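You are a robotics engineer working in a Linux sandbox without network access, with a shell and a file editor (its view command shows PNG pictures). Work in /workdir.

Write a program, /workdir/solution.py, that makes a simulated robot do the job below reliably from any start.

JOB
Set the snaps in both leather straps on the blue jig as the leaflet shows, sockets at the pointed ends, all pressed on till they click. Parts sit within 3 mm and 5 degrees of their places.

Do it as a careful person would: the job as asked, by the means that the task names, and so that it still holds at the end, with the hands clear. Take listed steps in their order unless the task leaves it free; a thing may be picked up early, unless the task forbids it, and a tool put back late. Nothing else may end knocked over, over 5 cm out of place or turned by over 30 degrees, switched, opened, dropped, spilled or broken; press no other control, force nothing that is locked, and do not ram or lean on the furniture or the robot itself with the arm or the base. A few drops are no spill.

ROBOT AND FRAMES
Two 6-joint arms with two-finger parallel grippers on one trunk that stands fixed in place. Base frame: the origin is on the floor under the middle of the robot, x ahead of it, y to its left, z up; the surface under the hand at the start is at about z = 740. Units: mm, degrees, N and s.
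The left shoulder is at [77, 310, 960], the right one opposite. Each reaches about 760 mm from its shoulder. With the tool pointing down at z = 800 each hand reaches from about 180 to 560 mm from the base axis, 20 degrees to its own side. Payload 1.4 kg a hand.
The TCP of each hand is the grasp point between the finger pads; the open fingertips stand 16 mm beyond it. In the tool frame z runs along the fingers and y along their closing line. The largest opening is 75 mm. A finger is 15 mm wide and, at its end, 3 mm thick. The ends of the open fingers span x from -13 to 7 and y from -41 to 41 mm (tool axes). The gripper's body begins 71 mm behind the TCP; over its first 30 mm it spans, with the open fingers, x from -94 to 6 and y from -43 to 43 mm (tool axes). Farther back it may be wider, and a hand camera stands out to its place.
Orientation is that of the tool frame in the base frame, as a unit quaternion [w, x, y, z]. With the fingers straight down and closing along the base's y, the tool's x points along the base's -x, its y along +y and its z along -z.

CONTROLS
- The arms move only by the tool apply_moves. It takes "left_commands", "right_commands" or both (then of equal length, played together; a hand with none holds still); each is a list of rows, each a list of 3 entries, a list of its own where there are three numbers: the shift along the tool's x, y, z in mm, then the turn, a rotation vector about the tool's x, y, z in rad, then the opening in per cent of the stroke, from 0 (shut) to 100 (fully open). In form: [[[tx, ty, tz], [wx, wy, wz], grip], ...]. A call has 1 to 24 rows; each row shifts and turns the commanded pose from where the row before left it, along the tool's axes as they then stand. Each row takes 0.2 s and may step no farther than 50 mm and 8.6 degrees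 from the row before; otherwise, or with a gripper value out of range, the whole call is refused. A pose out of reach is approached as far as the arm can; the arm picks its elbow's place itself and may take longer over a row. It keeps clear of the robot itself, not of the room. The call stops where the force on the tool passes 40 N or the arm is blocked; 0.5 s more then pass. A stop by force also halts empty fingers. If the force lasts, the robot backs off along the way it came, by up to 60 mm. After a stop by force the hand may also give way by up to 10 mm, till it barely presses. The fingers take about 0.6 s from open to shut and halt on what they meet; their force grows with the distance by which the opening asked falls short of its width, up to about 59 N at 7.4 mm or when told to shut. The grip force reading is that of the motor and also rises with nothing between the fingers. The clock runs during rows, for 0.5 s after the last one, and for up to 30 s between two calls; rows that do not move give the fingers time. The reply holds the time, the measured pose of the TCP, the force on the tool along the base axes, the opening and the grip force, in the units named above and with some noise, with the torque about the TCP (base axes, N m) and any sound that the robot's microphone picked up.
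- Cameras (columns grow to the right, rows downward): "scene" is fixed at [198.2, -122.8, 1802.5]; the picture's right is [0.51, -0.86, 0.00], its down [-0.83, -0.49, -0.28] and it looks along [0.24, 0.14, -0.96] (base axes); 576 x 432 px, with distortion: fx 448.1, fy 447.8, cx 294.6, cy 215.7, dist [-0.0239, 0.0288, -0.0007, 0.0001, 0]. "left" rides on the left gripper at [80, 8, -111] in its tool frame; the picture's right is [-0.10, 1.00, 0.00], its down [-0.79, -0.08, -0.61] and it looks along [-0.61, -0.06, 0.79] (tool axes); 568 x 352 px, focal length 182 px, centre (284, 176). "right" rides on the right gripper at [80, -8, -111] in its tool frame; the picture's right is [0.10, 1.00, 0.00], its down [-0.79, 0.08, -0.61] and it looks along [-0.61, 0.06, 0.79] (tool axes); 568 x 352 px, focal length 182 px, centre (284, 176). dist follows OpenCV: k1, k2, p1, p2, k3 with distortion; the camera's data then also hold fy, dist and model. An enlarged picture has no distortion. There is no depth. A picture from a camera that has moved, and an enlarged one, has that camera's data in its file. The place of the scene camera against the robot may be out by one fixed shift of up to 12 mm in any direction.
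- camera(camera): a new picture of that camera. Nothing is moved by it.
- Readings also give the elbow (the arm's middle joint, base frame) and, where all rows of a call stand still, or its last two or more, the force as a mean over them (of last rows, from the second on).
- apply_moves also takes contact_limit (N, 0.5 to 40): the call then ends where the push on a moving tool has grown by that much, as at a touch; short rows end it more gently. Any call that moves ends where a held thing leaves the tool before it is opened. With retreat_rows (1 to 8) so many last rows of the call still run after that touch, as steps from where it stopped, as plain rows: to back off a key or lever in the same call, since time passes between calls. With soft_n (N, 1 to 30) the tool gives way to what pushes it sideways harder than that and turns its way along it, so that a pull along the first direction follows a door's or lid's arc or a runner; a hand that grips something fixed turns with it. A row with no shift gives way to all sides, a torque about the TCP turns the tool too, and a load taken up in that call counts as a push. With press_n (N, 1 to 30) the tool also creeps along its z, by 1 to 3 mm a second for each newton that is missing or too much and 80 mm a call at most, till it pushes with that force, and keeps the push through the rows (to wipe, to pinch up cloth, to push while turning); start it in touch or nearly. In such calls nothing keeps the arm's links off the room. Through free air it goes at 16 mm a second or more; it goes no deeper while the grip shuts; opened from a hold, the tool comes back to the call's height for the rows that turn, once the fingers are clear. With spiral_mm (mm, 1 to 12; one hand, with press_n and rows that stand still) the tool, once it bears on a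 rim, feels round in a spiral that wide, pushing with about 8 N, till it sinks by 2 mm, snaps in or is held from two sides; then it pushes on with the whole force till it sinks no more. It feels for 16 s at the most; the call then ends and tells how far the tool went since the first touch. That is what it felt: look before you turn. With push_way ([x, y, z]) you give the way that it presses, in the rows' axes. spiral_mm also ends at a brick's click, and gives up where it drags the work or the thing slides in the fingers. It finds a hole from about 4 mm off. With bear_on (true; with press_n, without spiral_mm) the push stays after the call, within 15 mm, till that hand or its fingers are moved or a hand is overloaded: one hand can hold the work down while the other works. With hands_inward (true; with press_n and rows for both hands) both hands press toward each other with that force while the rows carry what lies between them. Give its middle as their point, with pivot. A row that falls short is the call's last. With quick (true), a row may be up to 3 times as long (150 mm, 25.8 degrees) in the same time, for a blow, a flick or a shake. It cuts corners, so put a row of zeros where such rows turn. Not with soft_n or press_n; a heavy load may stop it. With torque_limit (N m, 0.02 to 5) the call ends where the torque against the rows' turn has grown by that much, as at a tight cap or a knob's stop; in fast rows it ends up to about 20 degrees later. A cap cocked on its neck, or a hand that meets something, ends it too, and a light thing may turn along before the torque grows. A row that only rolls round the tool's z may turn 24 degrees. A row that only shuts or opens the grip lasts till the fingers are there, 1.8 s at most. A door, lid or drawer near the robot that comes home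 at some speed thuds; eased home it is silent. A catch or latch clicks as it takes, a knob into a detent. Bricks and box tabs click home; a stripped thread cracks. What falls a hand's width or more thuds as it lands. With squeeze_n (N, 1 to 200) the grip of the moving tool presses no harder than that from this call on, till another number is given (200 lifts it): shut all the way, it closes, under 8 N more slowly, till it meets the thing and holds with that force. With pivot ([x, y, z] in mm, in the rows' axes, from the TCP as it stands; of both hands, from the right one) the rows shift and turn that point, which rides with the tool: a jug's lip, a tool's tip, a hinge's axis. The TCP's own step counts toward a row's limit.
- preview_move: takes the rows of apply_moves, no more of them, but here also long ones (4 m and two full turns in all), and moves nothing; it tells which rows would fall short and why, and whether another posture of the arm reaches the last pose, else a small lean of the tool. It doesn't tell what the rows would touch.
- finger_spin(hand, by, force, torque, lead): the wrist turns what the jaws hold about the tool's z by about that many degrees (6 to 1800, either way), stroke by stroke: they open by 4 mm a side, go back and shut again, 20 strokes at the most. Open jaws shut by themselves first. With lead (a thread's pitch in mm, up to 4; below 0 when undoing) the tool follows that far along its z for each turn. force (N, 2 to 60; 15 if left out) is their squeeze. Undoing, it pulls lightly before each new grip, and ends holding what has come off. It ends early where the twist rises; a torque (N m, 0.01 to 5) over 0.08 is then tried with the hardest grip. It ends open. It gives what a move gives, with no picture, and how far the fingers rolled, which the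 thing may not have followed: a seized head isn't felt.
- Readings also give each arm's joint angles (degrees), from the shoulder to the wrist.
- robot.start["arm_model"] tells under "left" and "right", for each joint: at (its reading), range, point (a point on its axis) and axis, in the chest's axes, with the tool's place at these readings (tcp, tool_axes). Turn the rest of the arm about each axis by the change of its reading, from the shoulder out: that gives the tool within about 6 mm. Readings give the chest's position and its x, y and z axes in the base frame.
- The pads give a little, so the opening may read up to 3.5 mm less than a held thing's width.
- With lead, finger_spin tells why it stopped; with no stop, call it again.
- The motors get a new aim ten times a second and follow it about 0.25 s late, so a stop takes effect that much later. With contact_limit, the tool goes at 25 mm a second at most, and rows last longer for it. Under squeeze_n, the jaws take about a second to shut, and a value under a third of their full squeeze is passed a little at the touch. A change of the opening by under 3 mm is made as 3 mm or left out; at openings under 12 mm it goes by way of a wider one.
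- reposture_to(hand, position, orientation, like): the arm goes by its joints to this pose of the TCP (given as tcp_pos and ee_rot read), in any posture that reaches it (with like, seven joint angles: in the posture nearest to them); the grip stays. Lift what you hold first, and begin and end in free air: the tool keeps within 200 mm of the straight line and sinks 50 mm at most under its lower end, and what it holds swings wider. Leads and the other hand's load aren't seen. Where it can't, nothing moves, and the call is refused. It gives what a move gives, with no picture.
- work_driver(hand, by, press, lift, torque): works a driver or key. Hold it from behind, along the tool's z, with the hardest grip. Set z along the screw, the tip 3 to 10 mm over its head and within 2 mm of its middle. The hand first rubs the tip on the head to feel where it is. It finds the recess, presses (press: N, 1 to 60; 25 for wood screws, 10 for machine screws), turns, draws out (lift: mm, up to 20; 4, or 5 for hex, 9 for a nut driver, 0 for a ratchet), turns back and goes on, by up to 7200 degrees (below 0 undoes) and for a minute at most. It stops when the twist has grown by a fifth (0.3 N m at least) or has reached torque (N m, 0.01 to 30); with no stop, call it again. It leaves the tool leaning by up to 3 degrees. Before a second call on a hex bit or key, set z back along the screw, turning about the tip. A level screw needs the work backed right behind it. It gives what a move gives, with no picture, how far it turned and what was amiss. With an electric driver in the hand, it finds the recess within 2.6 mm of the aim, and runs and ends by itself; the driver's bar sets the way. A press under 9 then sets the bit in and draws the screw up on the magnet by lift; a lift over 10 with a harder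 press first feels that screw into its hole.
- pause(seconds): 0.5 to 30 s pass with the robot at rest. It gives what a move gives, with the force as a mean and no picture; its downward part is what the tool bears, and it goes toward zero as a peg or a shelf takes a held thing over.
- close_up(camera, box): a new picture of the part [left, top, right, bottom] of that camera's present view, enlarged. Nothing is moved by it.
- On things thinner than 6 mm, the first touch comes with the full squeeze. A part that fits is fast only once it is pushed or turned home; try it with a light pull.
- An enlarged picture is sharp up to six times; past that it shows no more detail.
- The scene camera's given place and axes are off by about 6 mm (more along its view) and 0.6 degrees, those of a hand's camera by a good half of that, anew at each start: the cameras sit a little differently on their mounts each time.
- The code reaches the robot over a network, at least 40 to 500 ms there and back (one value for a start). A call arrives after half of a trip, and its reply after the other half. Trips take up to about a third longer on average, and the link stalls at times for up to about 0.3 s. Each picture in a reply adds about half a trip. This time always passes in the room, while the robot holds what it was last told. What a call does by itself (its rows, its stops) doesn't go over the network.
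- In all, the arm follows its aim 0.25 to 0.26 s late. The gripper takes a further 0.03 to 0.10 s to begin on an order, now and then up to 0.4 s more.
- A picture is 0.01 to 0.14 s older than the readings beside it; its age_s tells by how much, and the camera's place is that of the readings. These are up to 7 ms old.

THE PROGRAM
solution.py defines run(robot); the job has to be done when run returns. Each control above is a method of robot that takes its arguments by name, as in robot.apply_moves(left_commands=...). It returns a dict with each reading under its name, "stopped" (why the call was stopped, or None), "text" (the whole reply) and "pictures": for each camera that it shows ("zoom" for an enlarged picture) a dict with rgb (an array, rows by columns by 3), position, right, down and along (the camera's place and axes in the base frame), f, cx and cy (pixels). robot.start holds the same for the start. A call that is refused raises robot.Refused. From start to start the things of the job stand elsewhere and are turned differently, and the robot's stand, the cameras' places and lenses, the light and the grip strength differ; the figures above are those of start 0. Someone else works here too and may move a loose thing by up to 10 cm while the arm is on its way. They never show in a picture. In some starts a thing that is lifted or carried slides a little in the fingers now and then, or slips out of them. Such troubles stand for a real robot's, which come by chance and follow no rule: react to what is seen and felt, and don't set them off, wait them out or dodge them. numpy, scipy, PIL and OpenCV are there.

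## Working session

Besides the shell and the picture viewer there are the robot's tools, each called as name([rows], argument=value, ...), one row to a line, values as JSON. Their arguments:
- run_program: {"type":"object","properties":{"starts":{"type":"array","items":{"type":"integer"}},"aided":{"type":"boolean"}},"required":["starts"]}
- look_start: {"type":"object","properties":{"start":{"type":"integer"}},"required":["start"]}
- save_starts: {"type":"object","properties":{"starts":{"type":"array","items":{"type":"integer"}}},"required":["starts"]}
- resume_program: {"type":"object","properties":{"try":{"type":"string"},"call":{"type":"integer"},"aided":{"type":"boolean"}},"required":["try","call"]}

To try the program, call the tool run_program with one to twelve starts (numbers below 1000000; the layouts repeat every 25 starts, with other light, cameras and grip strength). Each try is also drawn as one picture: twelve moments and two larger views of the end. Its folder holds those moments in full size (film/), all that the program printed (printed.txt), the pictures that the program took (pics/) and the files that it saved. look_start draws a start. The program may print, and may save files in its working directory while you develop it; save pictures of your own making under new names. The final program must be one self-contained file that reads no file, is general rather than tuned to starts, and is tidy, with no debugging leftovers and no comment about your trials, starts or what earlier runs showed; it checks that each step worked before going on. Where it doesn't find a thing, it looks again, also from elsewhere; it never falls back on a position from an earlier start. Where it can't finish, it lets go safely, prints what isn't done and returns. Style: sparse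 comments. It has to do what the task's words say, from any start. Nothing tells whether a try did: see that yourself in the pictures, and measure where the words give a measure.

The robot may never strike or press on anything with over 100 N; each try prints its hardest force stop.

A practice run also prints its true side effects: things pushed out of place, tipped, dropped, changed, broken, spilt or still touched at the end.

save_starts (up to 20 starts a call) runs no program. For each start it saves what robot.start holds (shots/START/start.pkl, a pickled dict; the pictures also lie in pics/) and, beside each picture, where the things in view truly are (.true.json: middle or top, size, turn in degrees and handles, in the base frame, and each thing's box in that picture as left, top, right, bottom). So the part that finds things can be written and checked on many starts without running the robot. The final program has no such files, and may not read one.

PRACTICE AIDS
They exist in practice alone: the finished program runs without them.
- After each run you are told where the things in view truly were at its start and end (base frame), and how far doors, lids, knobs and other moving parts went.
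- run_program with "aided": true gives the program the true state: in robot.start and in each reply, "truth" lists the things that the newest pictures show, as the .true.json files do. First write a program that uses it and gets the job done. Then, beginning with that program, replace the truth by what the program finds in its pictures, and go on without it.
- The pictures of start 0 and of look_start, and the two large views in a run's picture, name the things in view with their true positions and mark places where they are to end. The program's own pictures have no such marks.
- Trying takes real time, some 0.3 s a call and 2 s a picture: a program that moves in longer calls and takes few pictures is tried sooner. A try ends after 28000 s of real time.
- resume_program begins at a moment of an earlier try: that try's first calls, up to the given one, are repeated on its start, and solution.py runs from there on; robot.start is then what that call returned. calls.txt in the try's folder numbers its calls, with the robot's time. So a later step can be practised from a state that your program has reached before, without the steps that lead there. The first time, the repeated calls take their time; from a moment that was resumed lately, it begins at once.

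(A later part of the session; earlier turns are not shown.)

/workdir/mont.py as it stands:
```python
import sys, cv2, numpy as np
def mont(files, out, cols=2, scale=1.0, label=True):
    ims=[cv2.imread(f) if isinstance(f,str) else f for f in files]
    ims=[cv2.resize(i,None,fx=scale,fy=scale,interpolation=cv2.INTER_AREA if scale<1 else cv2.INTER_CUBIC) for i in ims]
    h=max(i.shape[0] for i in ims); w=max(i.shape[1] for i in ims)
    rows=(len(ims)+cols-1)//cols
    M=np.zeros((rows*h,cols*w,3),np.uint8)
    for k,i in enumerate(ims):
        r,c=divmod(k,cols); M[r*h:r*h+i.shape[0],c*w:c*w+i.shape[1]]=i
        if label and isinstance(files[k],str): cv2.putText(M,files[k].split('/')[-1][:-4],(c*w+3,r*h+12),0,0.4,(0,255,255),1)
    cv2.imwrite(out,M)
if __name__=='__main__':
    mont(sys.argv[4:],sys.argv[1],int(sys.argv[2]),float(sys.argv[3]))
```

```bash
cd /workdir && cat src/i_straps.py src/j_run.py; cat mk.sh dev/t.py dev/chaos.py dev/res.sh
```

```text
# ---------------------------------------------------------------- the straps

PINCH_OPENING, EDGE_OPENING, TIGHT_OPENING = 24., 52., 41.
# A way to hold a strap: the tool's pose in the strap's frame, and how the strap is tipped when it is set down.
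Hold = namedtuple('Hold', 'arm tool opening tilt')


def pinch(along, flip, lean, cant):
    """In a strap's frame, on its rails: the open hand with one finger under the near edge and one above."""
    R = attitude(flip, lean, cant * np.cos(np.radians(flip)))
    up = R[:, 1] * np.sign(R[2, 1])
    lowest = min((R @ [x, 0, 16])[2] for x in (-5, 7)) - up[2] * (PINCH_OPENING / 2 + 3)
    p = vec(along - (R @ [0, 0, 10])[0], 0, 3 - RAILS - LEATHER - lowest)
    p[1] = ((vec(along, -16, -LEATHER) - p) @ up + PINCH_OPENING / 2 - 2) / up[1]
    return Pose(p, R)


def edge_grip(along, flip, lean):
    """In a strap's frame, on the table: the fingertips on either side of it."""
    R = attitude(flip, lean)
    return Pose(vec(along, 0, -LEATHER) - R @ [6 * np.sign(lean), 0, 16], R)


class Layer(Setter):
    def pinches(self, strap):
        obstacles, points, plans = self.scene.obstacles(strap), skin(PINCH_OPENING), []
        for along, flip, lean, cant in product((-95, -40, -20, 0, 20, 35, 88), (0, 180), range(-20, 31, 10), (45, 50, 55)):
            tool = pinch(along, flip, lean, cant)
            for arm in self.arms:
                room = arm.linkage.room(strap.pose * tool)
                if room > 5:
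                    merit = min(room / 3, obstacles.clearance((strap.pose * tool)(points)), 7) - abs(along) / 100 - abs(lean) / 50
                    plans.append((merit, Hold(arm, tool, PINCH_OPENING, cant - 90)))
        return ranked(plans)

    def edge_holds(self, place, tilts=(0, -4, 4, -8, 8)):
        """Holds by the edges in which a hand reaches a place, best first."""
        plans = []
        for along, flip, lean, tilt in product((-64, -20, 0, 15, 64), (0, 180), range(-20, 36, 5), tilts):
            tool = edge_grip(along, flip, lean)
            for arm in self.arms:
                pose = place * Pose(15 * UP, about(0, tilt)) * tool
                room, stretch = arm.linkage.room(pose), arm.linkage.solve(pose)[1]
                if room > 5:
                    cost = abs(along + 10 * np.cos(np.radians(flip))) / 30 + abs(lean - 8) / 12 + abs(tilt) / 4
                    plans.append((min(room, 15) / 3 + min(stretch, 50) / 9 - cost, Hold(arm, tool, EDGE_OPENING, tilt)))
        return ranked(plans)

    def possible(self, hold, place, obstacles, room=12, gap=15):
        tool = place * hold.tool
        return min(hold.arm.linkage.room(tool + lift * UP) for lift in (0, 50)) > room and obstacles.clearance(tool(skin(hold.opening))) > gap

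    def stopover(self, strap, firsts, seconds):
        """One of the first holds and a free place on the table to which it brings the strap for one of the second."""
        obstacles, body = self.scene.obstacles(strap), vec(*product(np.linspace(-125, 108, 16), (-16, 16), [0]))
        places = [flat((x, y, TABLE + LEATHER), yaw) for x, y, yaw in product(range(240, 481, 20), range(-280, 281, 35), range(0, 360, 15))]
        places = [place for place in places if place(body)[:, 0].min() > 215 and obstacles.clearance(place(body)) > 28]
        for first, second in product(firsts[:40:4], seconds[:24:4]):
            holds = first._replace(tool=first.tool + RAILS * UP * (first.opening == PINCH_OPENING)), second
            for place in ranked((min(hold.arm.linkage.room(place * hold.tool + 25 * UP) for hold in holds), place) for place in places)[:30]:
                if all(self.possible(hold, place, obstacles) for hold in holds):
                    return first, place
        raise Trouble(f'there is no way to bring the {strap.name} to the jig')

    def plan(self, strap, seat):
        """How to take a strap from where it lies, and where to set it down for another hold if that one does not serve."""
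        scene = self.scene
        obstacles, layings = scene.obstacles(strap), self.edge_holds(scene.jig.pose * seat)
        if norm(strap.pose.p - scene.rack([0, 32, 0])) < 110 and strap.pose(STRAP_ENDS)[:, 2].min() > TABLE + RAILS:
            return self.stopover(strap, self.pinches(strap), layings)

        def usable(holds):
            opened = (hold._replace(opening=opening) for opening in (EDGE_OPENING, TIGHT_OPENING) for hold in holds)
            return (hold for hold in opened if self.possible(hold, strap.pose + 4 * UP, obstacles, 6, 1))

        for hold in usable(layings):
            return hold, None
        return self.stopover(strap, list(usable(self.edge_holds(strap.pose, [0]))), layings)

    def find_strap(self, strap):
        scene, last = self.scene, strap.pose.p
        for shift, vantage in [*product([0], VANTAGES), *product(120 * vec(*map(heading, range(0, 360, 90))), VANTAGES[1:2])]:
            ground = scene.floor(last + shift)
            arm = self.handy(ground)
            self.overlook(arm, ground, *vantage)
            if scene.retrieve(arm, scene.look(arm), strap):
                return
        raise Trouble(f'the {strap.name} is lost')

    def take_from_rails(self, strap, hold):
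        arm = hold.arm
        arm.grip = PINCH_OPENING
        _, back, down = -about(0, hold.tilt).T
        goal = lambda standoff=0: strap.pose * (hold.tool + (back + down / 4) * standoff)
        self.hover(arm, strap, lambda: goal(40) + 35 * UP)
        for standoff in (32, 16):
            self.close_in(arm, strap, lambda: goal(standoff), 2, deg=2)
        self.close_in(arm, strap, goal, 1.5, deg=2)
        print('pinch at', arm.pose.p - goal().p, np.degrees(goal().twist_to(arm.pose)[3:]))
        arm.grip = 0
        arm.send([arm.aim + k * (8 * UP - 2 * strap.pose.R[:, 1]) for k in (.3, .6, 1, 1.3, 1.6)], squeeze_n=200)
        arm.set_grip(0)
        print('pinched', arm.opening)
        if not 1.2 < arm.opening < 6:
            arm.set_grip(PINCH_OPENING)
            arm.shift(strap.pose.R @ back * 30)
            raise Setback(f'the {strap.name} is not between the fingers')
        edge = hold.tool.p + back * ((vec(0, -16, -LEATHER / 2) - hold.tool.p) @ back)
        arm.hold(strap, arm.pose * hold.tool.inv * Pose((0, *edge[1:]), about(0, hold.tilt)) * Pose((0, 16, LEATHER / 2)))
        arm.rise(arm.pose.p[2] + 30)

    def take_by_edges(self, strap, hold):
        scene, arm = self.scene, hold.arm
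        arm.grip = hold.opening
        goal = lambda: strap.pose * hold.tool
        self.hover(arm, strap, lambda: goal() + 70 * UP)
        self.close_in(arm, strap, lambda: goal() + 25 * UP, 3, deg=1.5)
        self.close_in(arm, strap, lambda: arm.over(goal(), 6), 1.5, deg=.8, slack=2)
        arm.dip(10)
        self.check(arm, strap)
        print('edge at', strap.pose.inv(arm.pose.p) - hold.tool.p, np.degrees(goal().twist_to(arm.pose)[3:]))
        arm.set_grip(0, squeeze_n=200)
        if abs(arm.opening - 30.5) > 3:
            arm.set_grip(hold.opening)
            raise Setback(f'the {strap.name} is not between the fingers')
        scene.look(arm, strap)
        arm.hold(strap, strap.pose)
        before = strap.local
        arm.shift(14 * UP, pace=.4)
        arm.rise(arm.pose.p[2] + 30)
        seen = scene.fit_held(arm, arm.picture())
        print('edge grip', arm.opening, seen, (before.inv * strap.local).p, np.degrees(unspin((before.inv * strap.local).R)))

    def put_on_table(self, hold, place):
        arm, strap = hold.arm, hold.arm.load
        pinched, far = hold.opening == PINCH_OPENING, Pose((0, 16, -LEATHER))
        goal = place * far * Pose(R=about(0, hold.tilt)) * far.inv * strap.local.inv
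        arm.rise(CARRY + 15)
        self.hover(arm, None, lambda: goal + 55 * UP)
        arm.settle(arm.over(goal, 12), 4, deg=(4, 1.5, 3))
        arm.dip(20)
        print('on table', arm.pose.p - goal.p)
        arm.load = None
        strap.put(place)
        strap.lose()
        arm.set_grip(16 if pinched else hold.opening)
        away = -place.R[:, 1] * pinched
        arm.send([arm.aim + (away * d + h * UP) for d, h in ((8, 6), (16, 11), (24, 16), (32, 22), (40, 32), (45, 60))])

    def slide(self, arm):
        """How far along the jig the posts in a strap are seen from their expected places; its ends may be out of view."""
        scene, jig = self.scene, self.scene.jig
        for strap in (strap for strap in scene.straps.values() if strap.base is jig):
            foot = min((strap.pose([x, 0, 0]) for x in HOLES), key=lambda foot: norm(foot - arm.pose([45, 0, 16])))
            post = Thing(POST, Pose(foot))
            (score, pose), = scene.match(scene.close_up(arm, foot), post, [post.pose], 4)
            print(' slide', score, (pose.p - foot) @ jig.pose.R)
            if score > .2:
                return (pose.p - foot) @ jig.pose.R[:, 0]
        return 0.

    def lay(self, hold, seat):
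        scene, jig, arm, strap = self.scene, self.scene.jig, hold.arm, hold.arm.load
        target = Thing(strap.shape, jig.pose * seat, jig)
        goal = lambda height: target.pose * Pose((POST_HEIGHT + LEATHER + height) * UP, about(0, hold.tilt)) * strap.local.inv
        heights = lambda: target.pose.inv(strap.pose(STRAP_ENDS))[:, 2]
        closer = lambda: target.put(jig.pose * (seat + (self.slide(arm), 0, 0)), jig)
        scene.fit_held(arm, self.hover(arm, jig, lambda: goal(45)))
        self.close_in(arm, jig, lambda: goal(18), 2.5, deg=(2, 1, 1))
        for stray in STRAYS:
            lead = about(2, arm.outward(arm.pose.p)) @ (1.3 * stray - (.6, 0, 0))
            self.close_in(arm, jig, lambda: arm.over(goal(0) + lead, 6), .65, closer, deg=(2, .7, .4), slack=2)
            print(' strap over', target.pose.inv(strap.pose(STRAP_ENDS)).ravel())
            arm.dip(heights().mean() - 4)
            print(' strap dipped', target.pose.inv(strap.pose(STRAP_ENDS)).ravel())
            arm.rock(heights().mean())
            self.check(arm, jig)
            print(' STRAP down', target.pose.inv(strap.pose(STRAP_ENDS)).ravel())
            if heights().max() < 7.5:
                break
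            arm.shift((16 - heights().min()) * UP)
        else:
            raise Setback(f'the {strap.name} misses its posts')
        arm.load = None
        strap.put(jig.pose * seat, jig)
        arm.set_grip(40)
        arm.shift(25 * UP)
        if not self.lies_on(arm, strap):
            strap.lose()
            raise Setback(f'the {strap.name} does not lie on its posts')

    def lies_on(self, arm, strap):
        """Whether the strap is seen where it is taken to lie on the jig."""
        for vantage in (None, *VANTAGES[:4]):
            if vantage:
                self.overlook(arm, strap.pose.p, *vantage)
            picture = self.scene.look(arm, self.scene.jig)
            if picture:
                fit = fit_edges(picture, strap.shape.edges, strap.pose, spread((3, 3, .3), (.1, .1, 1)))
                print('LIES', fit.share, fit.bulk, ((strap.pose.inv * fit.pose)(STRAP_ENDS) - STRAP_ENDS).ravel())
                if fit.bulk > .6 and norm(fit.pose(STRAP_ENDS) - strap.pose(STRAP_ENDS), axis=1).max() < 3:
                    return True
        return False

    def set_strap(self, strap, seat):
        scene, reason, failures = self.scene, f'the {strap.name} does not get to the jig', 0
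        for _ in range(14):
            try:
                if strap.astray:
                    self.find_strap(strap)
                    if norm((scene.jig.pose * seat).inv(strap.pose(STRAP_ENDS)) - STRAP_ENDS, axis=1).max() < 3:
                        scene.belief.forget(strap)
                        return strap.put(scene.jig.pose * seat, scene.jig)
                if strap.base is None:
                    hold, place = self.plan(strap, seat)
                    print('plan', hold.arm.hand, hold.opening, hold.tilt, hold.tool.p, place and (place.p, place.yaw))
                    (self.take_from_rails if hold.opening == PINCH_OPENING else self.take_by_edges)(strap, hold)
                    failures = 0
                elif failures > 1 and not place:
                    hold, place = self.stopover(strap, [hold._replace(tilt=0)], self.edge_holds(scene.jig.pose * seat))
                if not place:
                    return self.lay(hold, seat)
                self.put_on_table(hold, place)
            except Setback as setback:
                print('SETBACK', setback)
                reason, failures = setback, failures + 1
        raise Trouble(reason)


# ---------------------------------------------------------------- the job

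class Job(Layer):
    def steps(self):
        """What the leaflet shows, in its order."""
        caps = [(metal, CAP, (x, y, -POCKET_DEPTH)) for metal, y in ROWS.items() for x in HOLES]
        straps = [(metal, STRAPS[metal], (0, y, STRAP_TOP)) for metal, y in ROWS.items()]
        tops = [(metal, SOCKET if x < 0 else STUD, (x, y, STRAP_TOP)) for metal, y in ROWS.items() for x in HOLES]
        return caps + straps + tops

    def do(self, metal, shape, seat):
        scene, seat = self.scene, vec(*seat)
        for arm in self.arms:
            arm.linkage.shunned.clear()
        if shape is STRAPS[metal]:
            return self.set_strap(scene.straps[metal], Pose(seat))
        spare = [part for part in scene.parts if part.metal == metal and part.shape is shape and part.base is not scene.jig]
        self.set_part(min(spare, key=lambda part: norm(part.pose.p - scene.jig.pose(seat))), seat)

    def leave(self):
        """Sets down whatever the hand still holds and takes it away."""
        arm = self.active
        if arm and arm.load:
            gap = min(X[2] - self.scene.floor(X)[2] for X in (*arm.load.corners, *arm.pose(FINGERTIPS)))
            arm.load = None
            arm.shift(-max(gap - 4, 0) * UP)
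            arm.dip(6)
            arm.set_grip(arm.opening + 12)
        if arm:
            self.park(arm)


def run(robot):
    job = Job(robot)
    steps = job.steps()
    try:
        job.survey()
        while steps:
            job.do(*steps[0])
            del steps[0]
    except Exception as trouble:
        names = (shape.name if isinstance(shape, Slab) else f'{metal} {shape.name}' for metal, shape, _ in steps)
        print(f'Stopped, as {trouble}. Not set:', ', '.join(names))
    job.leave()
#!/bin/sh
cd /workdir; cat src/*.py dev/hooks.py ${1:-dev/t.py} > solution.py; python3 -m py_compile solution.py && python3 -m pyflakes solution.py 2>/dev/null | head
def finish(job, first=0):
    import traceback
    try:
        if first is None:
            job.survey(); first = 0
            print([(t.name, t.pose.p, round(t.pose.yaw, 1)) for t in job.scene.landmarks]); checkpoint(job, 'step 0')
        for i, step in list(enumerate(job.steps()))[first:]:
            print('====', i, step[0], step[1].name, step[2], DBG['clock'])
            job.do(*step); checkpoint(job, f'step {i + 1}')
        job.leave(); builtins.print("ALL DONE")
    except Exception:
        print(traceback.format_exc()); builtins.print('FAILED', DBG['call'], traceback.format_exc().split('\n')[-2])
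        checkpoint(job, 'failed'); arm = job.active or job.arms[0]
        arm.robot.pause(seconds=2)
        for c in (arm.hand, 'scene'):
            for t in arm.robot.camera(camera=c).get('truth') or []: print('TRUTH', c, t['name'], t['centre'], t['yaw'], t.get('tilt'))
        job.leave()
    finally:
        dump()
def run(robot):
    finish(Job(Spy(robot)), None)
_travel = Arm.travel
CH = dict(rng=None, n={})
def travel(self, goal):
    CH['rng'] = CH['rng'] or np.random.default_rng(int(abs(self.robot.start['pictures']['scene']['rgb'].astype(int).sum())))
    rng, load = CH['rng'], self.load
    if load and CH['n'].get(load, 0) < 1 and rng.random() < (.45 if isinstance(load.shape, Slab) else .3):
        CH['n'][load] = 1
        route = self.route(self.aim, self.drawn_in(self.belief.reading_for(self, goal)))
        self.send(route[:rng.integers(1, len(route) + 1)])
        print('CHAOS', load.name, load.pose.p)
        self.load = None; self.set_grip(self.opening + 14); self.load = load; self.set_grip(0)
    return _travel(self, goal)
Arm.travel = travel
#!/bin/sh
# res.sh run call step [extra file]
cd /workdir; (cat dev/t.py; echo "RUN, CALL, STEP = '$1', $2, $3"; cat dev/r.py; [ -n "$4" ] && cat $4) > tmp/test.py; ./mk.sh tmp/test.py
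```

```bash
cd /workdir && cat dev/drop.py dev/replay.py dev/hooks.py dev/r.py; sed -n '/^def match_shape/,/^def colour_classes/p' src/b_vision.py; ls runs | tr '\n' ' '; df -h . | tail -1
```

```text
def nearest_truth(reply, name, X):
    ts = [t for t in reply.get('truth') or [] if name.split()[0] in t['name'] and name.split()[1] in t['name']]
    return sorted(ts, key=lambda t: norm(vec(*t['centre']) - X))
def run(robot):
    import traceback
    job = Job(Spy(robot)); sc = job.scene; job.survey(); checkpoint(job, 'step 0')
    rng = np.random.default_rng(int(sc.jig.pose.p[0] * 100)); samples = []
    parts = [sc.parts[i] for i in rng.permutation(len(sc.parts))][:14]
    for k, part in enumerate(parts):
        try:
            job.fetch(part, vec(0, 0, 0)); arm = part.base
            if arm not in job.arms: continue
            obst = sc.obstacles()
            for _ in range(500):
                X = vec(rng.uniform(260, 560), rng.uniform(-300, 300), 0) if k % 3 else sc.jig.pose((rng.uniform(-120, 120), rng.uniform(-50, 50), 0))
                X = sc.floor(X); goal = place_pose(arm, X + rng.uniform(25, 60) * UP)
                if arm.room(goal) > 10 and all(norm((X - p.pose.p)[:2]) > 45 for p in sc.parts if p is not part): break
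            job.fly(arm, goal)
            arm.load = None; X = part.pose.p; arm.grip = 31
            arm.send([arm.aim + vec(*rng.normal(size=2) * 25, 0) * s for s in (.5, 1, 1.5)] if k % 2 else [arm.aim])
            part.lose(); known = [p.pose.p for p in sc.parts if p is not part and p.shape is part.shape and p.metal == part.metal]
            for vantage in (VANTAGES[0], VANTAGES[2 + k % 2]):
                ground = sc.floor(X); job.overlook(arm, ground, *vantage); sc.look(arm)
                ts = [t for t in nearest_truth(DBG['replies'][DBG['call']][2], part.name, X) if all(norm((vec(*t['centre']) - q)[:2]) > 14 for q in known)]
                if not ts: print('DROP unseen', part.name); break
                t = ts[0]; C = vec(*t['centre']); print('DROP', part.name, X, C, t.get('tilt'), t['yaw'])
                jt = [u for u in DBG['replies'][DBG['call']][2]['truth'] if 'jig' in u['name']]
                if jt: DBG['bias'] = (sc.jig.pose.p - jt[0]['centre']) * [1, 1, 0]
                C = C + DBG.get('bias', 0)
                if norm((C - X)[:2]) > 45: X = C + rng.normal(size=3) * 15; ground = sc.floor(X); job.overlook(arm, ground, *vantage); sc.look(arm)
                mid = arm.picture(2., ground); c0 = DBG['call']; near = sc.close_up(arm, sc.floor(C)); checkpoint(job, 'drop')
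                samples.append(dict(ck=DBG['call'], part=sc.parts.index(part), arm=job.arms.index(arm), around=ground, C=C, tilt=t.get('tilt'), yaw=t['yaw'],
                                    pics=[(c, p.pose.p, p.pose.R) for c, p in ((c0, mid), (c0 + 1, near))]))
            if ts: part.put(Pose(sc.floor(C)))
        except Exception:
            print(traceback.format_exc())
    dump(samples)
import sys,os; sys.path.insert(0,'/workdir/dev')
exec(open('/workdir/dev/lib.py').read())
os.makedirs('/workdir/tmp/rp',exist_ok=True); os.system('rm -rf /workdir/tmp/rp/dbg'); os.chdir('/workdir/tmp/rp')
exec(open('/workdir/dev/hooks.py').read()); exec(open('/workdir/dev/t.py').read())
class End(BaseException): pass
class Fake:
    Refused=Exception
    def __init__(s,run,until=10**9):
        s.run='/workdir/runs/'+run; s.D=pickle.load(open(s.run+'/log.pkl','rb')); s.start=s.D['start']; s.until=until
    def __getattr__(s,name):
        def f(**k):
            n=DBG['call']+1
            if n>s.until or n not in s.D['replies']: raise End()
            was,_,r=s.D['replies'][n]
            if was!=name: builtins.print('DIVERGED at',n,was,name); raise End()
            for p in r.get('pictures',{}).values():
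                if name in ('camera','close_up'): p['rgb']=cv2.imread(picfile(s.run,n))[...,::-1].copy()
            return r
        return f
def replay(run,ck,step,until):
    fake=Fake(run,until); job=restore(f'{fake.run}/ck_{ck}.pkl',fake) if ck else Job(Spy(fake))
    try: finish(job,step)
    except End: pass
    return job
def truth(run,call):
    return {(t['name'],i):(t['centre'],t['yaw'],t.get('tilt')) for i,t in enumerate(pickle.load(open('/workdir/runs/'+run+'/log.pkl','rb'))['replies'][call][2].get('truth') or [])}


# dev hooks
import builtins, os, pickle, time
np.set_printoptions(precision=2, suppress=True, linewidth=200)
_logf = open('log.txt', 'w'); os.makedirs('dbg', exist_ok=True)
DBG = dict(n=0, call=0, clock=0, views=[], moves=[], shots=[])
def print(*a, **k):
    builtins.print(f"[{DBG['call']}]", *a, file=_logf, flush=True)
class Spy:
    def __init__(s, r): s.r = r; s.start = r.start; s.Refused = r.Refused; DBG.setdefault('start', r.start)
    def __getattr__(s, name):
        def f(**k):
            r = getattr(s.r, name)(**k); DBG['call'] += 1; DBG['clock'] = r.get('clock', DBG['clock'])
            DBG.setdefault('replies', {})[DBG['call']] = (name, k, {a: ({c: {x: y for x, y in p.items() if x != 'rgb'} for c, p in b.items()} if a == 'pictures' else b) for a, b in r.items()})
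            odd = [l for l in r['text'].split('\n') if l and not l.startswith(('left_', 'right_', 'chest', 'clock', 'stops so far')) and 'joints allow' not in l]
            if odd and not r.get('pictures'): print('  >>', name, odd)
            return r
        return f
def _overlay(pic, uv, name, crop=None):
    k = 2 if crop else 1.5
    im = cv2.resize((255 * (np.clip(pic.rgb[..., ::-1], 0, 255) / 255.) ** .7).astype(np.uint8), None, fx=k, fy=k, interpolation=cv2.INTER_CUBIC)
    for u in uv:
        if abs(u).max() < 3000: cv2.circle(im, tuple(int(round(((x + .5) * k - .5) * 16)) for x in u), 10, (0, 0, 255) if crop else (0, 255, 0), -1, cv2.LINE_AA, 4)
    if crop and len(uv):
        c = np.clip((uv.mean(0) * k).astype(int), 190, np.array(im.shape[1::-1]) - 190); im = im[c[1] - 190:c[1] + 190, c[0] - 190:c[0] + 190].copy()
    cv2.putText(im, name, (3, 12), 0, .45, (0, 255, 255), 1)
    cv2.imwrite(f"dbg/{DBG['call']:04d}_{DBG['n'] % 100:02d}_{name.split()[0]}.jpg", im); DBG['n'] += 1
_match = Scene.match
def match(self, picture, part, poses, reach, *a, **k):
    r = _match(self, picture, part, poses, reach, *a, **k)
    if len(poses) == 1 and part.shape in (POST, MOUTH):
        score, pose = max(r, key=lambda m: m[0])
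        _overlay(picture, picture.project(pose, part.shape.edges(pose.inv(picture.pose.p)))[1], f"{part.shape.name} {DBG['call']} {score:.2f} {pose.p - poses[0].p}", True)
    if len(poses) == 1: DBG['score'] = r[0][0]
    return r
Scene.match = match
_update = Scene.update
def update(self, picture, part, reach=4.):
    try: _update(self, picture, part, reach)
    except Setback:
        _overlay(picture, picture.project(part.pose, part.shape.edges(part.pose.inv(picture.pose.p)))[1], f"FAIL{part.shape.name} {DBG['call']} {DBG['score']:.2f}", True); raise
Scene.update = update
_register = Scene.register
def register(self, arm, picture, thing, care):
    before = arm.pose.inv * thing.pose; DBG['fits'] = []
    ok = _register(self, arm, picture, thing, care)
    after = arm.pose.inv * thing.pose
    d = (thing.pose * before.inv).twist_to(thing.pose * after.inv)
    if care != 'aside' or ok: print('   reg', arm.hand[0], thing.name, care, ok, ' '.join('%.2f/%.2f' % f for f in DBG['fits']), np.r_[d[:3], np.degrees(d[3:])])
    if ok: DBG['views'].append(dict(call=DBG['call'], hand=arm.hand, thing=thing.name, read=(arm.read.p, arm.read.R), aim=(arm.aim.p, arm.aim.R), rel=(after.p, after.R), pose=(thing.pose.p, thing.pose.R), mount=(arm.mount.p, arm.mount.R), w=arm.opening, care=care))
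    if care != 'aside' and not ok: _overlay(picture, picture.project(thing.pose, thing.shape.edges)[1], f"FAIL{thing.name} {DBG['call']}")
    return ok
Scene.register = register
_send = Arm.send
def send(self, aims, **o):
    ok = _send(self, aims, **o)
    DBG['moves'].append(dict(call=DBG['call'], hand=self.hand, read=(self.read.p, self.read.R), aim=(self.aim.p, self.aim.R), q=self.angles, w=self.opening, ok=ok))
    return ok
Arm.send = send
_nudge = Arm.nudge
def nudge(self, turn, **o):
    q = self.angles; _nudge(self, turn, **o)
    DBG.setdefault('nudges', []).append((DBG['call'], self.hand, q, turn, self.angles - q, o))
Arm.nudge = nudge
_settle = Arm.settle
def settle(self, goal, mm, *a, **k):
    c = DBG['call']; ok = _settle(self, goal, mm, *a, **k)
    print('   settle', mm, ok, self.pose(self.tip) - goal(self.tip), 'room %.0f' % self.room(goal))
    return ok
Arm.settle = settle
def dump(extra=None):
    pickle.dump(dict(DBG, extra=extra), open('log.pkl', 'wb'))
_fit = fit_edges
def fit_edges(*a, **k):
    r = _fit(*a, **k); DBG.setdefault('fits', []).append((r.share, r.bulk)); return r
_fit_held = Scene.fit_held
def fit_held(self, arm, picture):
    b = arm.load.local; ok = _fit_held(self, arm, picture); s = arm.load
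    print('   held', ok, (b.inv * s.local).p, np.degrees(unspin((b.inv * s.local).R)))
    DBG['views'].append(dict(call=DBG['call'], hand=arm.hand, thing=s.name, held=True, rel=(s.local.p, s.local.R), mount=(arm.mount.p, arm.mount.R), w=arm.opening, care='held'))
    _overlay(picture, picture.project(s.pose, s.shape.edges)[1], f"held {DBG['call']} %.2f/%.2f" % DBG['fits'][-1])
    return ok
Scene.fit_held = fit_held
def _named():
    d = {k: v for k, v in globals().items() if isinstance(v, (Slab, Turned)) or isinstance(v, type) and v.__module__ == Pose.__module__}
    d.update({'strap ' + k: v for k, v in STRAPS.items()}); return d
def checkpoint(job, label=''):
    names = {id(v): k for k, v in _named().items()}
    class P(pickle.Pickler):
        def persistent_id(s, o): return 'robot' if isinstance(o, Spy) else names.get(id(o))
    P(open(f"ck_{DBG['call']}.pkl", 'wb')).dump((job, DBG['call'])); print('CHECKPOINT', label, DBG['clock'])
def restore(path, robot):
    d = dict(_named(), robot=Spy(robot))
    class U(pickle.Unpickler):
        def persistent_load(s, k): return d[k]
    job, DBG['call'] = U(open(path, 'rb')).load(); return job
_measure = Scene.measure
def measure(self, picture, part, depth, tilt=0.):
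    b = part.pose; bulk = _measure(self, picture, part, depth, tilt); w = b.twist_to(part.pose); T = about(2, -bearing(b.p - picture.pose.p))
    print('   measure', part.name, T @ w[:3], 'tilt %.1f' % np.degrees(T @ w[3:])[1], 'score %.2f bulk %.2f' % (DBG['score'], bulk))
    _overlay(picture, picture.project(part.pose, part.shape.edges(part.pose.inv(picture.pose.p)))[1], f"{part.shape.name} {DBG['call']} {DBG['score']:.2f} {bulk:.2f}", True)
    return bulk
Scene.measure = measure
_retrieve = Scene.retrieve
def retrieve(self, arm, picture, s):
    ok = _retrieve(self, arm, picture, s)
    _overlay(picture, picture.project(s.pose, s.shape.edges)[1], f"retrieve {DBG['call']} {ok}")
    return ok
Scene.retrieve = retrieve
_identify = Scene.identify
def identify(self, pictures, part, ground, *a):
    ok = _identify(self, pictures, part, ground, *a); picture = pictures[-1]; pose = part.pose if ok else Pose(ground)
    _overlay(picture, picture.project(pose, part.shape.edges(pose.inv(picture.pose.p)))[1], f"ident {DBG['call']} {ok}", True)
    return ok
Scene.identify = identify
def run(robot):
    finish(restore('/workdir/runs/%s/ck_%d.pkl' % (RUN, CALL), robot), STEP)
def match_shape(picture, edges, pose, reach, free=None):
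    """Where in the picture, within reach mm, a small thing's edges fit best, and how well."""
    free = picture.free if free is None else free
    _, uv, across, _ = picture.project(pose, edges)
    keep = sample(free, uv, cv2.INTER_NEAREST) > 0
    if keep.sum() < max(25, len(uv) / 4):
        return picture.pixel(pose.p), 0.
    uv, across = uv[keep], across[keep]
    span = int(reach * picture.scale(pose.p)) + 2
    low = np.floor(uv.min(0)).astype(int) - 2
    size = np.ceil(uv.max(0)).astype(int) + 3 - low
    window = np.stack(np.meshgrid(*(np.arange(a - span, a + n + span) for a, n in zip(low, size))), -1)
    slant = sample(picture.slant, window, cv2.INTER_NEAREST) * sample(free, window, cv2.INTER_NEAREST)[..., None]
    pattern, corner = np.zeros((size[1], size[0], 2), np.float32), np.floor(uv).astype(int)
    for d in ((0, 0), (0, 1), (1, 0), (1, 1)):
        share = np.prod(1 - abs(corner + d - uv), 1)[:, None]
        np.add.at(pattern, tuple((corner + d - low).T[::-1]),
                  share * np.c_[across[:, 0] ** 2 - across[:, 1] ** 2, 2 * across.prod(1)])
    score = cv2.matchTemplate(slant.astype(np.float32), pattern, cv2.TM_CCORR) / len(uv)
    score = cv2.GaussianBlur(score, (0, 0), .6)
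    v, u = np.add(np.unravel_index(score[1:-1, 1:-1].argmax(), np.subtract(score.shape, 2)), 1)
    finer = [np.clip((a - c) / (2 * (a - 2 * b + c) - 1e-9), -1, 1) for a, b, c in (score[v, u - 1:u + 2], score[v - 1:v + 2, u])]
    return picture.pixel(pose.p) + [u - span, v - span] + finer, score[v, u]


def colour_classes(rgb, seen):
001_start0 003_start0 004_start0 005_start0 005_start3 006_start0 006_start3 008_start0 009_start0 009_start1 010_start12 010_start2 010_start5 010_start9 011_start2 011_start9 012_start2 012_start9 013_start2 013_start9 014_start9 015_start2 015_start5 015_start9 016_start9 017_start2 017_start5 017_start9 018_start9 019_start0 019_start2 019_start3 019_start9 020_start0 021_start0 022_start0 022_start2 022_start3 022_start4 022_start6 022_start9 023_start2 024_start3 025_start3 026_start3 027_start10 027_start11 027_start13 027_start14 027_start16 027_start3 027_start4 027_start6 027_start8 027_start9 028_start16 028_start4 029_start0 029_start13 029_start3 029_start8 030_start10 030_start16 030_start4 030_start6 030_start8 030_start9 031_start9 032_start1 032_start11 032_start12 032_start13 032_start19 032_start5 033_start11 034_start100 034_start102 034_start103 034_start107 034_start114 034_start115 034_start117 034_start118 035_start128 035_start131 035_start134 035_start141 /dev/vda        252G  6.8G   75G   9% /
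```

```bash
cd /workdir && cat dev/lib.py; ls tmp/*.py | tr '\n' ' '; grep -l "DROP" runs/*/log.txt; for r in $(grep -l "DROP" runs/*/log.txt); do grep DROP $r | cut -c1-130; done; ls runs/035_start128 | head -50 | tr '\n' ' '
```

```text
import sys,pickle,glob,json,time; sys.path.insert(0,'/workdir')
from mont import mont
for _f in sorted(glob.glob('/workdir/src/*.py')): exec(compile(open(_f).read(),_f,'exec'))
np.set_printoptions(precision=2,suppress=True,linewidth=200)
def overlay(pic,items,scale=2,gamma=.7):
    im=cv2.resize((255*(np.clip(pic.rgb[...,::-1],0,255)/255.)**gamma).astype(np.uint8),None,fx=scale,fy=scale,interpolation=cv2.INTER_CUBIC)
    for uv,col in items:
        for u in np.atleast_2d(uv):
            if abs(u).max()<3000: cv2.circle(im,tuple(int(round(((x+.5)*scale-.5)*16)) for x in u),12,col,-1,cv2.LINE_AA,4)
    return im
def reading(S,h):
    w,x,y,z=S[h+'_ee_rot']; return Pose(S[h+'_tcp_pos'],Rotation.from_quat([x,y,z,w]).as_matrix())
_PF={}
def picfile(run,call):
    if run not in _PF:
        calls=[int(l.split()[0]) for l in open(run+'/calls.txt') if l.split() and l.split()[-1] in ('camera','close_up')]
        files=sorted([f for f in glob.glob(run+'/pics/*.png') if int(f.split('/')[-1].split('_')[0])>0],key=lambda f:int(f.split('/')[-1].split('_')[0]))
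        _PF[run]=dict(zip(calls[::-1],files[::-1]))
    return _PF[run][call]
def loadpic(run,call,pose,screens=()):
    f=picfile(run,call)
    c=json.load(open(f[:-4]+'.json')); c['rgb']=cv2.imread(f)[...,::-1].copy(); return Picture(c,pose,screens)
def plot(series,name='tmp/a.png',W=1700,H=190):
    ims=[]
    for title,curves in series:
        im=np.full((H,W,3),255,np.uint8); X=np.concatenate([c[0] for c in curves]); Y=np.concatenate([c[1] for c in curves])
        x0,x1,y0,y1=X.min(),X.max(),min(Y.min(),0),max(Y.max(),0); f=lambda x,y:(int(40+(x-x0)/(x1-x0+1e-9)*(W-50)),int(H-10-(y-y0)/(y1-y0+1e-9)*(H-20)))
        cv2.line(im,f(x0,0),f(x1,0),(160,160,160))
        for y in (y0,y1): cv2.putText(im,'%.2f'%y,(0,f(x0,y)[1]+4),0,.38,(0,0,0))
        for x in np.linspace(x0,x1,11): cv2.putText(im,'%.0f'%x,(f(x,0)[0]-8,H-1),0,.35,(0,0,0))
        for (x,y,*st),col in zip(curves,((200,0,0),(0,0,220),(0,150,0),(150,0,150))):
            P=[f(a,b) for a,b in zip(x,y)]
            if not st: cv2.polylines(im,[np.array(P,np.int32)],False,col,1,cv2.LINE_AA)
            for p in P: cv2.circle(im,p,2,col,-1)
        cv2.putText(im,title,(60,14),0,.45,(0,0,0)); ims.append(im)
    cv2.imwrite(name,np.vstack(ims))
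def residuals(pic,pose,edges,screens=(),scale=3,gamma=.7,reach=3):
    X,uv,ac,st=pic.project(pose,edges); k=sample(pic.without(screens),uv,0)>0; uv,ac,st=uv[k],ac[k],st[k]
    gap,cl=nearest_edges(pic,uv,ac,st,reach); ok=(abs(gap)<.8)&(cl>.4)
    im=overlay(pic,[(uv[ok],(0,255,0)),(uv[~ok&(cl>.4)],(0,0,255)),(uv[cl<=.4],(255,0,255))],scale,gamma)
    for u,g,a,c in zip(uv,gap,ac,cl):
        if c>.4: cv2.line(im,tuple(((u+.5)*scale-.5).round().astype(int).tolist()),tuple(((u+g*a*3+.5)*scale-.5).round().astype(int).tolist()),(0,255,255),1)
    return im
_LOG={}
def runlog(run):
    if run not in _LOG: _LOG[run]=pickle.load(open(run+'/log.pkl','rb'))
    return _LOG[run]
def camjson(run,call): return camera_pose(json.load(open(picfile(run,call)[:-4]+'.json')))
def view(run,call,thing='jig'):
    """picture in the thing's frame, from the nearest logged fit"""
    D=runlog(run); v=min((v for v in D['views'] if v['thing']==thing and not v.get('held')),key=lambda v:abs(v['call']-call))
    read=Pose(*v['read']); rm=read.inv*camjson(run,v['call']); now=camjson(run,call)*rm.inv
    tool=(read*Pose(*v['rel'])).inv*now
    return loadpic(run,call,tool*Pose(*v['mount']),[tool(b) for b in gripper(v['w'])])
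STRAP_SCREENS=[Pose((0,y,3.8))(STRAPS[m].corners) for m,y in ROWS.items()]
tmp/body.py tmp/c1.py tmp/c2.py tmp/col.py tmp/e1.py tmp/e2.py tmp/e3.py tmp/e4.py tmp/e5.py tmp/e6.py tmp/f1.py tmp/j1.py tmp/j2.py tmp/j3.py tmp/j4.py tmp/k1.py tmp/land.py tmp/m1.py tmp/m2.py tmp/m3.py tmp/m4.py tmp/m5.py tmp/m6.py tmp/m7.py tmp/m8.py tmp/m9.py tmp/nd.py tmp/p1.py tmp/pr.py tmp/r1.py tmp/r10.py tmp/r2.py tmp/r3.py tmp/r4.py tmp/r5.py tmp/r6.py tmp/r7.py tmp/r8.py tmp/r9.py tmp/t1.py tmp/test.py tmp/tilt.py tmp/tilt2.py tmp/v1.py tmp/v2.py tmp/v3.py tmp/v4.py tmp/x.py runs/029_start0/log.txt
runs/029_start13/log.txt
runs/029_start3/log.txt
runs/029_start8/log.txt
[43] DROP brass stud [412.5    0.93 792.62] [407.  -1. 760.] 0 -91.0
[47] DROP brass stud [412.5    0.93 792.62] [407.  -1. 760.] 0 -91.0
[69] DROP unseen nickel stud
[89] DROP brass cap [363.77 -82.65 797.1 ] [ 356. -136.  746.] 128 -80.0
[95] DROP brass cap [ 353.67 -127.39  738.99] [ 356. -136.  746.] 128 -80.0
[115] DROP brass socket [443.99 -28.08 820.3 ] [438. -36. 759.] 0 -110.0
[119] DROP brass socket [443.99 -28.08 820.3 ] [438. -36. 759.] 0 -110.0
[140] DROP nickel socket [ 430.3  -271.84  791.73] [ 417. -281.  743.] 0 -112.0
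[144] DROP nickel socket [ 430.3  -271.84  791.73] [ 417. -281.  743.] 0 -112.0
[164] DROP nickel cap [496.42 -64.53 794.1 ] [507. -68. 746.] 128 -65.0
[168] DROP nickel cap [496.42 -64.53 794.1 ] [507. -68. 746.] 128 -65.0
[204] DROP brass cap [ 279.4  -109.13  794.81] [287. -92. 746.] 128 15.0
[208] DROP brass cap [ 279.4  -109.13  794.81] [287. -92. 746.] 128 15.0
[236] DROP unseen nickel socket
[256] DROP brass cap [358.95   0.43 800.11] [352.  -4. 763.] 0 -103.0
[260] DROP brass cap [358.95   0.43 800.11] [352.  -4. 763.] 0 -103.0
[288] DROP nickel cap [ 450.11 -102.9   785.67] [ 449. -112.  747.] 0 -93.0
[292] DROP nickel cap [ 450.11 -102.9   785.67] [ 449. -112.  747.] 0 -93.0
[315] DROP brass socket [392.01  64.04 800.31] [392.  36. 759.] 180 128.0
[319] DROP brass socket [392.01  64.04 800.31] [392.  36. 759.] 180 128.0
[341] DROP nickel cap [457.7   19.95 809.39] [450.   9. 763.] 0 -70.0
[365] DROP nickel cap [ 272.16 -178.09  797.91] [ 251. -183.  747.] 0 -87.0
[369] DROP nickel cap [ 272.16 -178.09  797.91] [ 251. -183.  747.] 0 -87.0
[53] DROP nickel cap [404.52 -17.29 786.51] [409. -13. 763.] 0 -56.0
[57] DROP nickel cap [404.52 -17.29 786.51] [409. -13. 763.] 0 -56.0
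[79] DROP nickel cap [ 542.23 -209.53  784.29] [ 572. -209.  747.] 0 -72.0
[83] DROP nickel cap [ 542.23 -209.53  784.29] [ 572. -209.  747.] 0 -72.0
[105] DROP nickel socket [ 411.06 -224.16  796.32] [ 416. -219.  743.] 0 -70.0
[109] DROP nickel socket [ 411.06 -224.16  796.32] [ 416. -219.  743.] 0 -70.0
[133] DROP brass cap [ 402.45 -102.05  815.82] [405. -99. 763.] 0 -142.0
[137] DROP brass cap [ 402.45 -102.05  815.82] [405. -99. 763.] 0 -142.0
[175] DROP unseen nickel stud
[197] DROP brass cap [315.42 -37.79 786.95] [319. -28. 746.] 128 167.0
[201] DROP brass cap [315.42 -37.79 786.95] [319. -28. 746.] 128 167.0
[222] DROP brass cap [356.69 -82.01 796.85] [361. -89. 759.] 0 -144.0
[226] DROP brass cap [356.69 -82.01 796.85] [361. -89. 759.] 0 -144.0
[264] DROP unseen nickel socket
[284] DROP nickel cap [506.58 -31.33 785.97] [501. -24. 763.] 0 -55.0
[288] DROP nickel cap [506.58 -31.33 785.97] [501. -24. 763.] 0 -55.0
[310] DROP nickel cap [522.28 -80.24 786.95] [526. -73. 747.] 0 -67.0
[314] DROP nickel cap [522.28 -80.24 786.95] [526. -73. 747.] 0 -67.0
[337] DROP brass cap [264.68 -64.8  791.49] [259. -39. 746.] 128 -168.0
[341] DROP brass cap [264.68 -64.8  791.49] [259. -39. 746.] 128 -168.0
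[360] DROP brass socket [428.97 -63.4  801.66] [433. -59. 759.] 0 -124.0
[365] DROP brass socket [428.97 -63.4  801.66] [433. -59. 759.] 0 -124.0
[391] DROP unseen nickel stud
[43] DROP brass cap [352.61 -15.87 794.53] [355. -14. 763.] 0 -150.0
[47] DROP brass cap [352.61 -15.87 794.53] [355. -14. 763.] 0 -150.0
[68] DROP brass stud [320.96 281.71 790.47] [319. 279. 744.] 0 -115.0
[72] DROP brass stud [320.96 281.71 790.47] [319. 279. 744.] 0 -115.0
[91] DROP brass stud [404.18 -67.53 802.17] [405. -69. 744.] 0 -143.0
[95] DROP brass stud [404.18 -67.53 802.17] [405. -69. 744.] 0 -143.0
[115] DROP nickel cap [456.28  -7.21 803.83] [459. -10. 763.] 0 -50.0
[119] DROP nickel cap [456.28  -7.21 803.83] [459. -10. 763.] 0 -50.0
[144] DROP unseen nickel stud
[165] DROP unseen nickel socket
[184] DROP nickel cap [426.38  37.06 817.94] [430.  36. 763.] 0 -56.0
[188] DROP nickel cap [426.38  37.06 817.94] [430.  36. 763.] 0 -56.0
[208] DROP brass cap [302.01 -78.74 797.7 ] [296. -89. 747.] 0 -166.0
[212] DROP brass cap [302.01 -78.74 797.7 ] [296. -89. 747.] 0 -166.0
[231] DROP brass socket [367.96 105.76 793.04] [369. 109. 743.] 0 -149.0
[235] DROP brass socket [367.96 105.76 793.04] [369. 109. 743.] 0 -149.0
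[256] DROP brass socket [382.48  48.   792.02] [384.  50. 759.] 0 -141.0
[260] DROP brass socket [382.48  48.   792.02] [384.  50. 759.] 0 -141.0
[283] DROP brass cap [374.32 166.57 787.65] [371. 169. 747.] 0 -117.0
[287] DROP brass cap [374.32 166.57 787.65] [371. 169. 747.] 0 -117.0
[308] DROP nickel socket [ 522.22 -119.3   798.52] [ 527. -116.  755.] 0 -74.0
[312] DROP nickel socket [ 522.22 -119.3   798.52] [ 527. -116.  755.] 0 -74.0
[334] DROP brass cap [403.93 -10.81 813.26] [414. -10. 763.] 0 -157.0
[338] DROP brass cap [403.93 -10.81 813.26] [414. -10. 763.] 0 -157.0
[362] DROP nickel cap [473.61 -89.65 794.26] [470. -95. 747.] 0 -66.0
[366] DROP nickel cap [473.61 -89.65 794.26] [470. -95. 747.] 0 -66.0
[46] DROP nickel cap [ 433.71 -116.94  807.33] [ 435. -115.  763.] 0 -82.0
[50] DROP nickel cap [ 433.71 -116.94  807.33] [ 435. -115.  763.] 0 -82.0
[73] DROP brass cap [551.88 158.19 793.88] [552. 158. 747.] 0 -93.0
[77] DROP brass cap [551.88 158.19 793.88] [552. 158. 747.] 0 -93.0
[97] DROP brass socket [548.9   80.96 800.16] [549.  81. 743.] 0 -111.0
[101] DROP brass socket [548.9   80.96 800.16] [549.  81. 743.] 0 -111.0
[148] DROP nickel cap [273.03  14.79 786.32] [242. -19. 747.] 0 -46.0
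[154] DROP nickel cap [216.23  -4.87 748.88] [242. -19. 747.] 0 -46.0
[173] DROP nickel socket [507.79 -45.7  815.48] [510. -45. 759.] 0 -71.0
[177] DROP nickel socket [507.79 -45.7  815.48] [510. -45. 759.] 0 -71.0
[197] DROP nickel cap [337.27 -15.62 793.73] [335. -25. 763.] 0 -83.0
[201] DROP nickel cap [337.27 -15.62 793.73] [335. -25. 763.] 0 -83.0
[221] DROP brass socket [511.93   3.23 802.57] [514.   2. 743.] 0 -104.0
[225] DROP brass socket [511.93   3.23 802.57] [514.   2. 743.] 0 -104.0
[244] DROP brass stud [351.62 -73.26 818.18] [351. -74. 760.] 0 -119.0
[248] DROP brass stud [351.62 -73.26 818.18] [351. -74. 760.] 0 -119.0
[281] DROP brass cap [298.64 -76.49 792.49] [287. -85. 747.] 0 -141.0
[285] DROP brass cap [298.64 -76.49 792.49] [287. -85. 747.] 0 -141.0
[322] DROP brass cap [369.91  22.54 793.73] [354.  34. 747.] 0 -120.0
[326] DROP brass cap [369.91  22.54 793.73] [354.  34. 747.] 0 -120.0
calls.txt ck_26.pkl ck_320.pkl ck_50.pkl ck_84.pkl dbg film film.png log.pkl log.txt pics printed.txt solution.py 
```

```bash
cd /workdir && grep -H "slipped out\|CHAOS" runs/0[23]*/log.txt | cut -c1-140; for r in runs/034_* runs/032_*; do echo $r; grep -i "slip\|slid\|moved\|someone" $r/*.txt 2>/dev/null | grep -v "log.txt" | cut -c1-200 | head -3; done
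```

```text
runs/022_start2/log.txt:[552] SETBACK the brass socket has slipped out
runs/022_start2/log.txt:    raise Setback(f'the {self.load.name} has slipped out')
runs/022_start2/log.txt:<run_path>.Setback: the brass socket has slipped out
runs/022_start2/log.txt:<run_path>.Trouble: the brass socket has slipped out
runs/027_start13/log.txt:[276] SETBACK the nickel cap has slipped out
runs/027_start13/log.txt:    raise Setback(f'the {lost.name} has slipped out')
runs/027_start13/log.txt:<run_path>.Setback: the nickel cap has slipped out
runs/027_start13/log.txt:<run_path>.Trouble: the nickel cap has slipped out
runs/032_start19/log.txt:[217] SETBACK the nickel cap has slipped out
runs/034_start107/log.txt:[297] SETBACK the nickel cap has slipped out
runs/035_start128/log.txt:[41] CHAOS brass cap [367.88  53.5  788.97]
runs/035_start128/log.txt:[43] SETBACK the brass cap has slipped out
runs/035_start128/log.txt:[102] CHAOS brass cap [498.89  48.99 799.47]
runs/035_start128/log.txt:[104] SETBACK the brass cap has slipped out
runs/035_start131/log.txt:[52] CHAOS brass cap [490.43  55.3  787.98]
runs/035_start131/log.txt:[54] SETBACK the brass cap has slipped out
runs/035_start131/log.txt:[191] CHAOS brass cap [528.2   82.22 798.02]
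runs/035_start131/log.txt:[193] SETBACK the brass cap has slipped out
runs/035_start131/log.txt:[305] CHAOS brass cap [514.15 161.53 802.86]
runs/035_start131/log.txt:[307] SETBACK the brass cap has slipped out
runs/035_start134/log.txt:[41] CHAOS brass cap [528.3  211.55 795.9 ]
runs/035_start134/log.txt:[43] SETBACK the brass cap has slipped out
runs/035_start134/log.txt:[283] CHAOS nickel cap [ 544.   -187.88  796.66]
runs/035_start134/log.txt:[285] SETBACK the nickel cap has slipped out
runs/035_start134/log.txt:[443] CHAOS black strap [636.32   6.16 805.6 ]
runs/035_start134/log.txt:[445] SETBACK the black strap has slipped out
runs/035_start134/log.txt:[641] CHAOS brass stud [549.16 -15.69 804.74]
runs/035_start134/log.txt:[643] SETBACK the brass stud has slipped out
runs/035_start141/log.txt:[109] CHAOS brass cap [548.57 175.3  793.85]
runs/035_start141/log.txt:[111] SETBACK the brass cap has slipped out
runs/034_start100
runs/034_start102
runs/034_start103
runs/034_start107
runs/034_start114
runs/034_start115
runs/034_start117
runs/034_start118
runs/032_start1
runs/032_start11
runs/032_start12
runs/032_start13
runs/032_start19
runs/032_start5
```

```bash
cd /workdir && grep -l "extra" tmp/*.py | xargs ls -t | head -3; cat $(grep -l "extra" tmp/*.py | xargs ls -t | grep -v test.py | head -1); grep -h "identify\|glimpse\|SETBACK\|across\|pick" runs/035_start141/log.txt | sed -n '3,40p' | cut -c1-110
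```

```text
tmp/m1.py
exec(open('dev/lib.py').read())
run=sys.argv[1]; h=sys.argv[2]
D=pickle.load(open(run+'/log.pkl','rb')); L=Linkage(D['extra'][h],vec(0,0,960.1))
M=[m for m in D['moves'] if m['hand']==h]
q=np.array([L.joints(Pose(*m['read'])) for m in M]); a=np.array([L.joints(Pose(*m['aim'])) for m in M]); c=np.array([m['call'] for m in M])
dq=np.diff(q,axis=0,prepend=q[:1]); e=a-q; S=[]
for j in range(6):
    up=dq[:,j]>.04; dn=dq[:,j]<-.04; st=~up&~dn; n=np.arange(len(c))
    S.append((f'joint {j}: blue up, red down, green still',[(n[k],np.clip(e[k,j],-3,3),1) for k in (up,dn,st)]))
plot(S,H=230)
[57] pick brass cap left 15.999999999999995
[91]  identify 0.36 [447.87 -14.5  752.51] 0 0.33
[91] pick brass cap left 27.999999999999996
[111] SETBACK the brass cap has slipped out
[114]  glimpse [524.37 216.95 760.27]
[115]  identify 0.17 [523.37 217.33 759.78] 0 0.58
[115]  glimpse [533.94 169.61 760.27]
[116]  identify 0.19 [531.3  169.56 761.27] 10 0.58
[116]  glimpse [592.92 164.99 768.27]
[117]  identify 0.22 [595.18 150.36 761.99] 113 0.93
[120]  identify 0.16 [585.55 153.19 761.85] 118 0.82
[120]  glimpse [564.74 180.64 768.27]
[121]  identify 0.39 [581.69 180.74 761.53] 128 0.34
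[124]  identify 0.24 [581.91 178.37 761.32] 11 0.33
[127]  glimpse [526.32 214.59 760.27]
[128]  identify 0.22 [524.12 211.82 771.95] 146 0.62
[131]  identify 0.19 [520.5  220.77 769.48] 128 0.56
[131]  glimpse [599.68 157.9  768.27]
[132]  identify 0.25 [596.92 150.82 761.64] 124 0.96
[135]  identify 0.11 [600.34 157.39 763.61] 143 0.58
[135]  glimpse [537.82 166.52 760.27]
[136]  identify 0.19 [532.68 166.46 769.54] 128 0.60
[136]  glimpse [596.37 173.52 768.27]
[137]  identify 0.20 [615.96 173.34 761.5 ] 127 0.87
[140]  glimpse [604.38 167.03 768.27]
[141]  identify 0.25 [603.06 150.18 761.85] 118 0.87
[144]  identify 0.21 [592.74 148.9  761.85] 118 0.89
[144] across left [np.float64(280.0), 40, 1] 118.00000000000001
[144] pick brass cap left 40.00000000000001
[147] SETBACK the brass cap is not where it was
[151]  glimpse [538.51 166.93 760.24]
[152]  identify 0.21 [534.27 168.22 772.22] 149 0.59
[155]  identify 0.18 [533.92 166.73 761.23] 10 0.59
[155]  glimpse [660.89 118.99 748.49]
[156]  identify 0.00 [657.48 119.59 767.71] 113 1.06
[156]  glimpse [587.38 180.39 760.24]
[157]  identify 0.09 [587.75 186.61 770.05] 109 0.54
[157]  glimpse [614.51 158.82 748.49]
```

```bash
cd /workdir && cat dev/mosaic.py | head -20; python3 dev/mosaic.py 4 035_start141:121,124,141,144; ls runs/035_start141/ck*
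```

```text
import sys,glob,cv2,numpy as np
sys.path.insert(0,'/workdir'); from mont import mont
# mosaic.py cols run:call[,call..] ...
ims=[]
for a in sys.argv[2:]:
    run,calls=a.split(':')
    for c in calls.split(','):
        for f in sorted(glob.glob(f'/workdir/runs/{run}/dbg/{int(c):04d}_*'))[:1]: ims.append(cv2.resize(cv2.imread(f),(340,340)))
mont(ims,'/workdir/tmp/a.png',int(sys.argv[1]),1)
runs/035_start141/ck_26.pkl
runs/035_start141/ck_548.pkl
runs/035_start141/ck_57.pkl
runs/035_start141/ck_91.pkl
```

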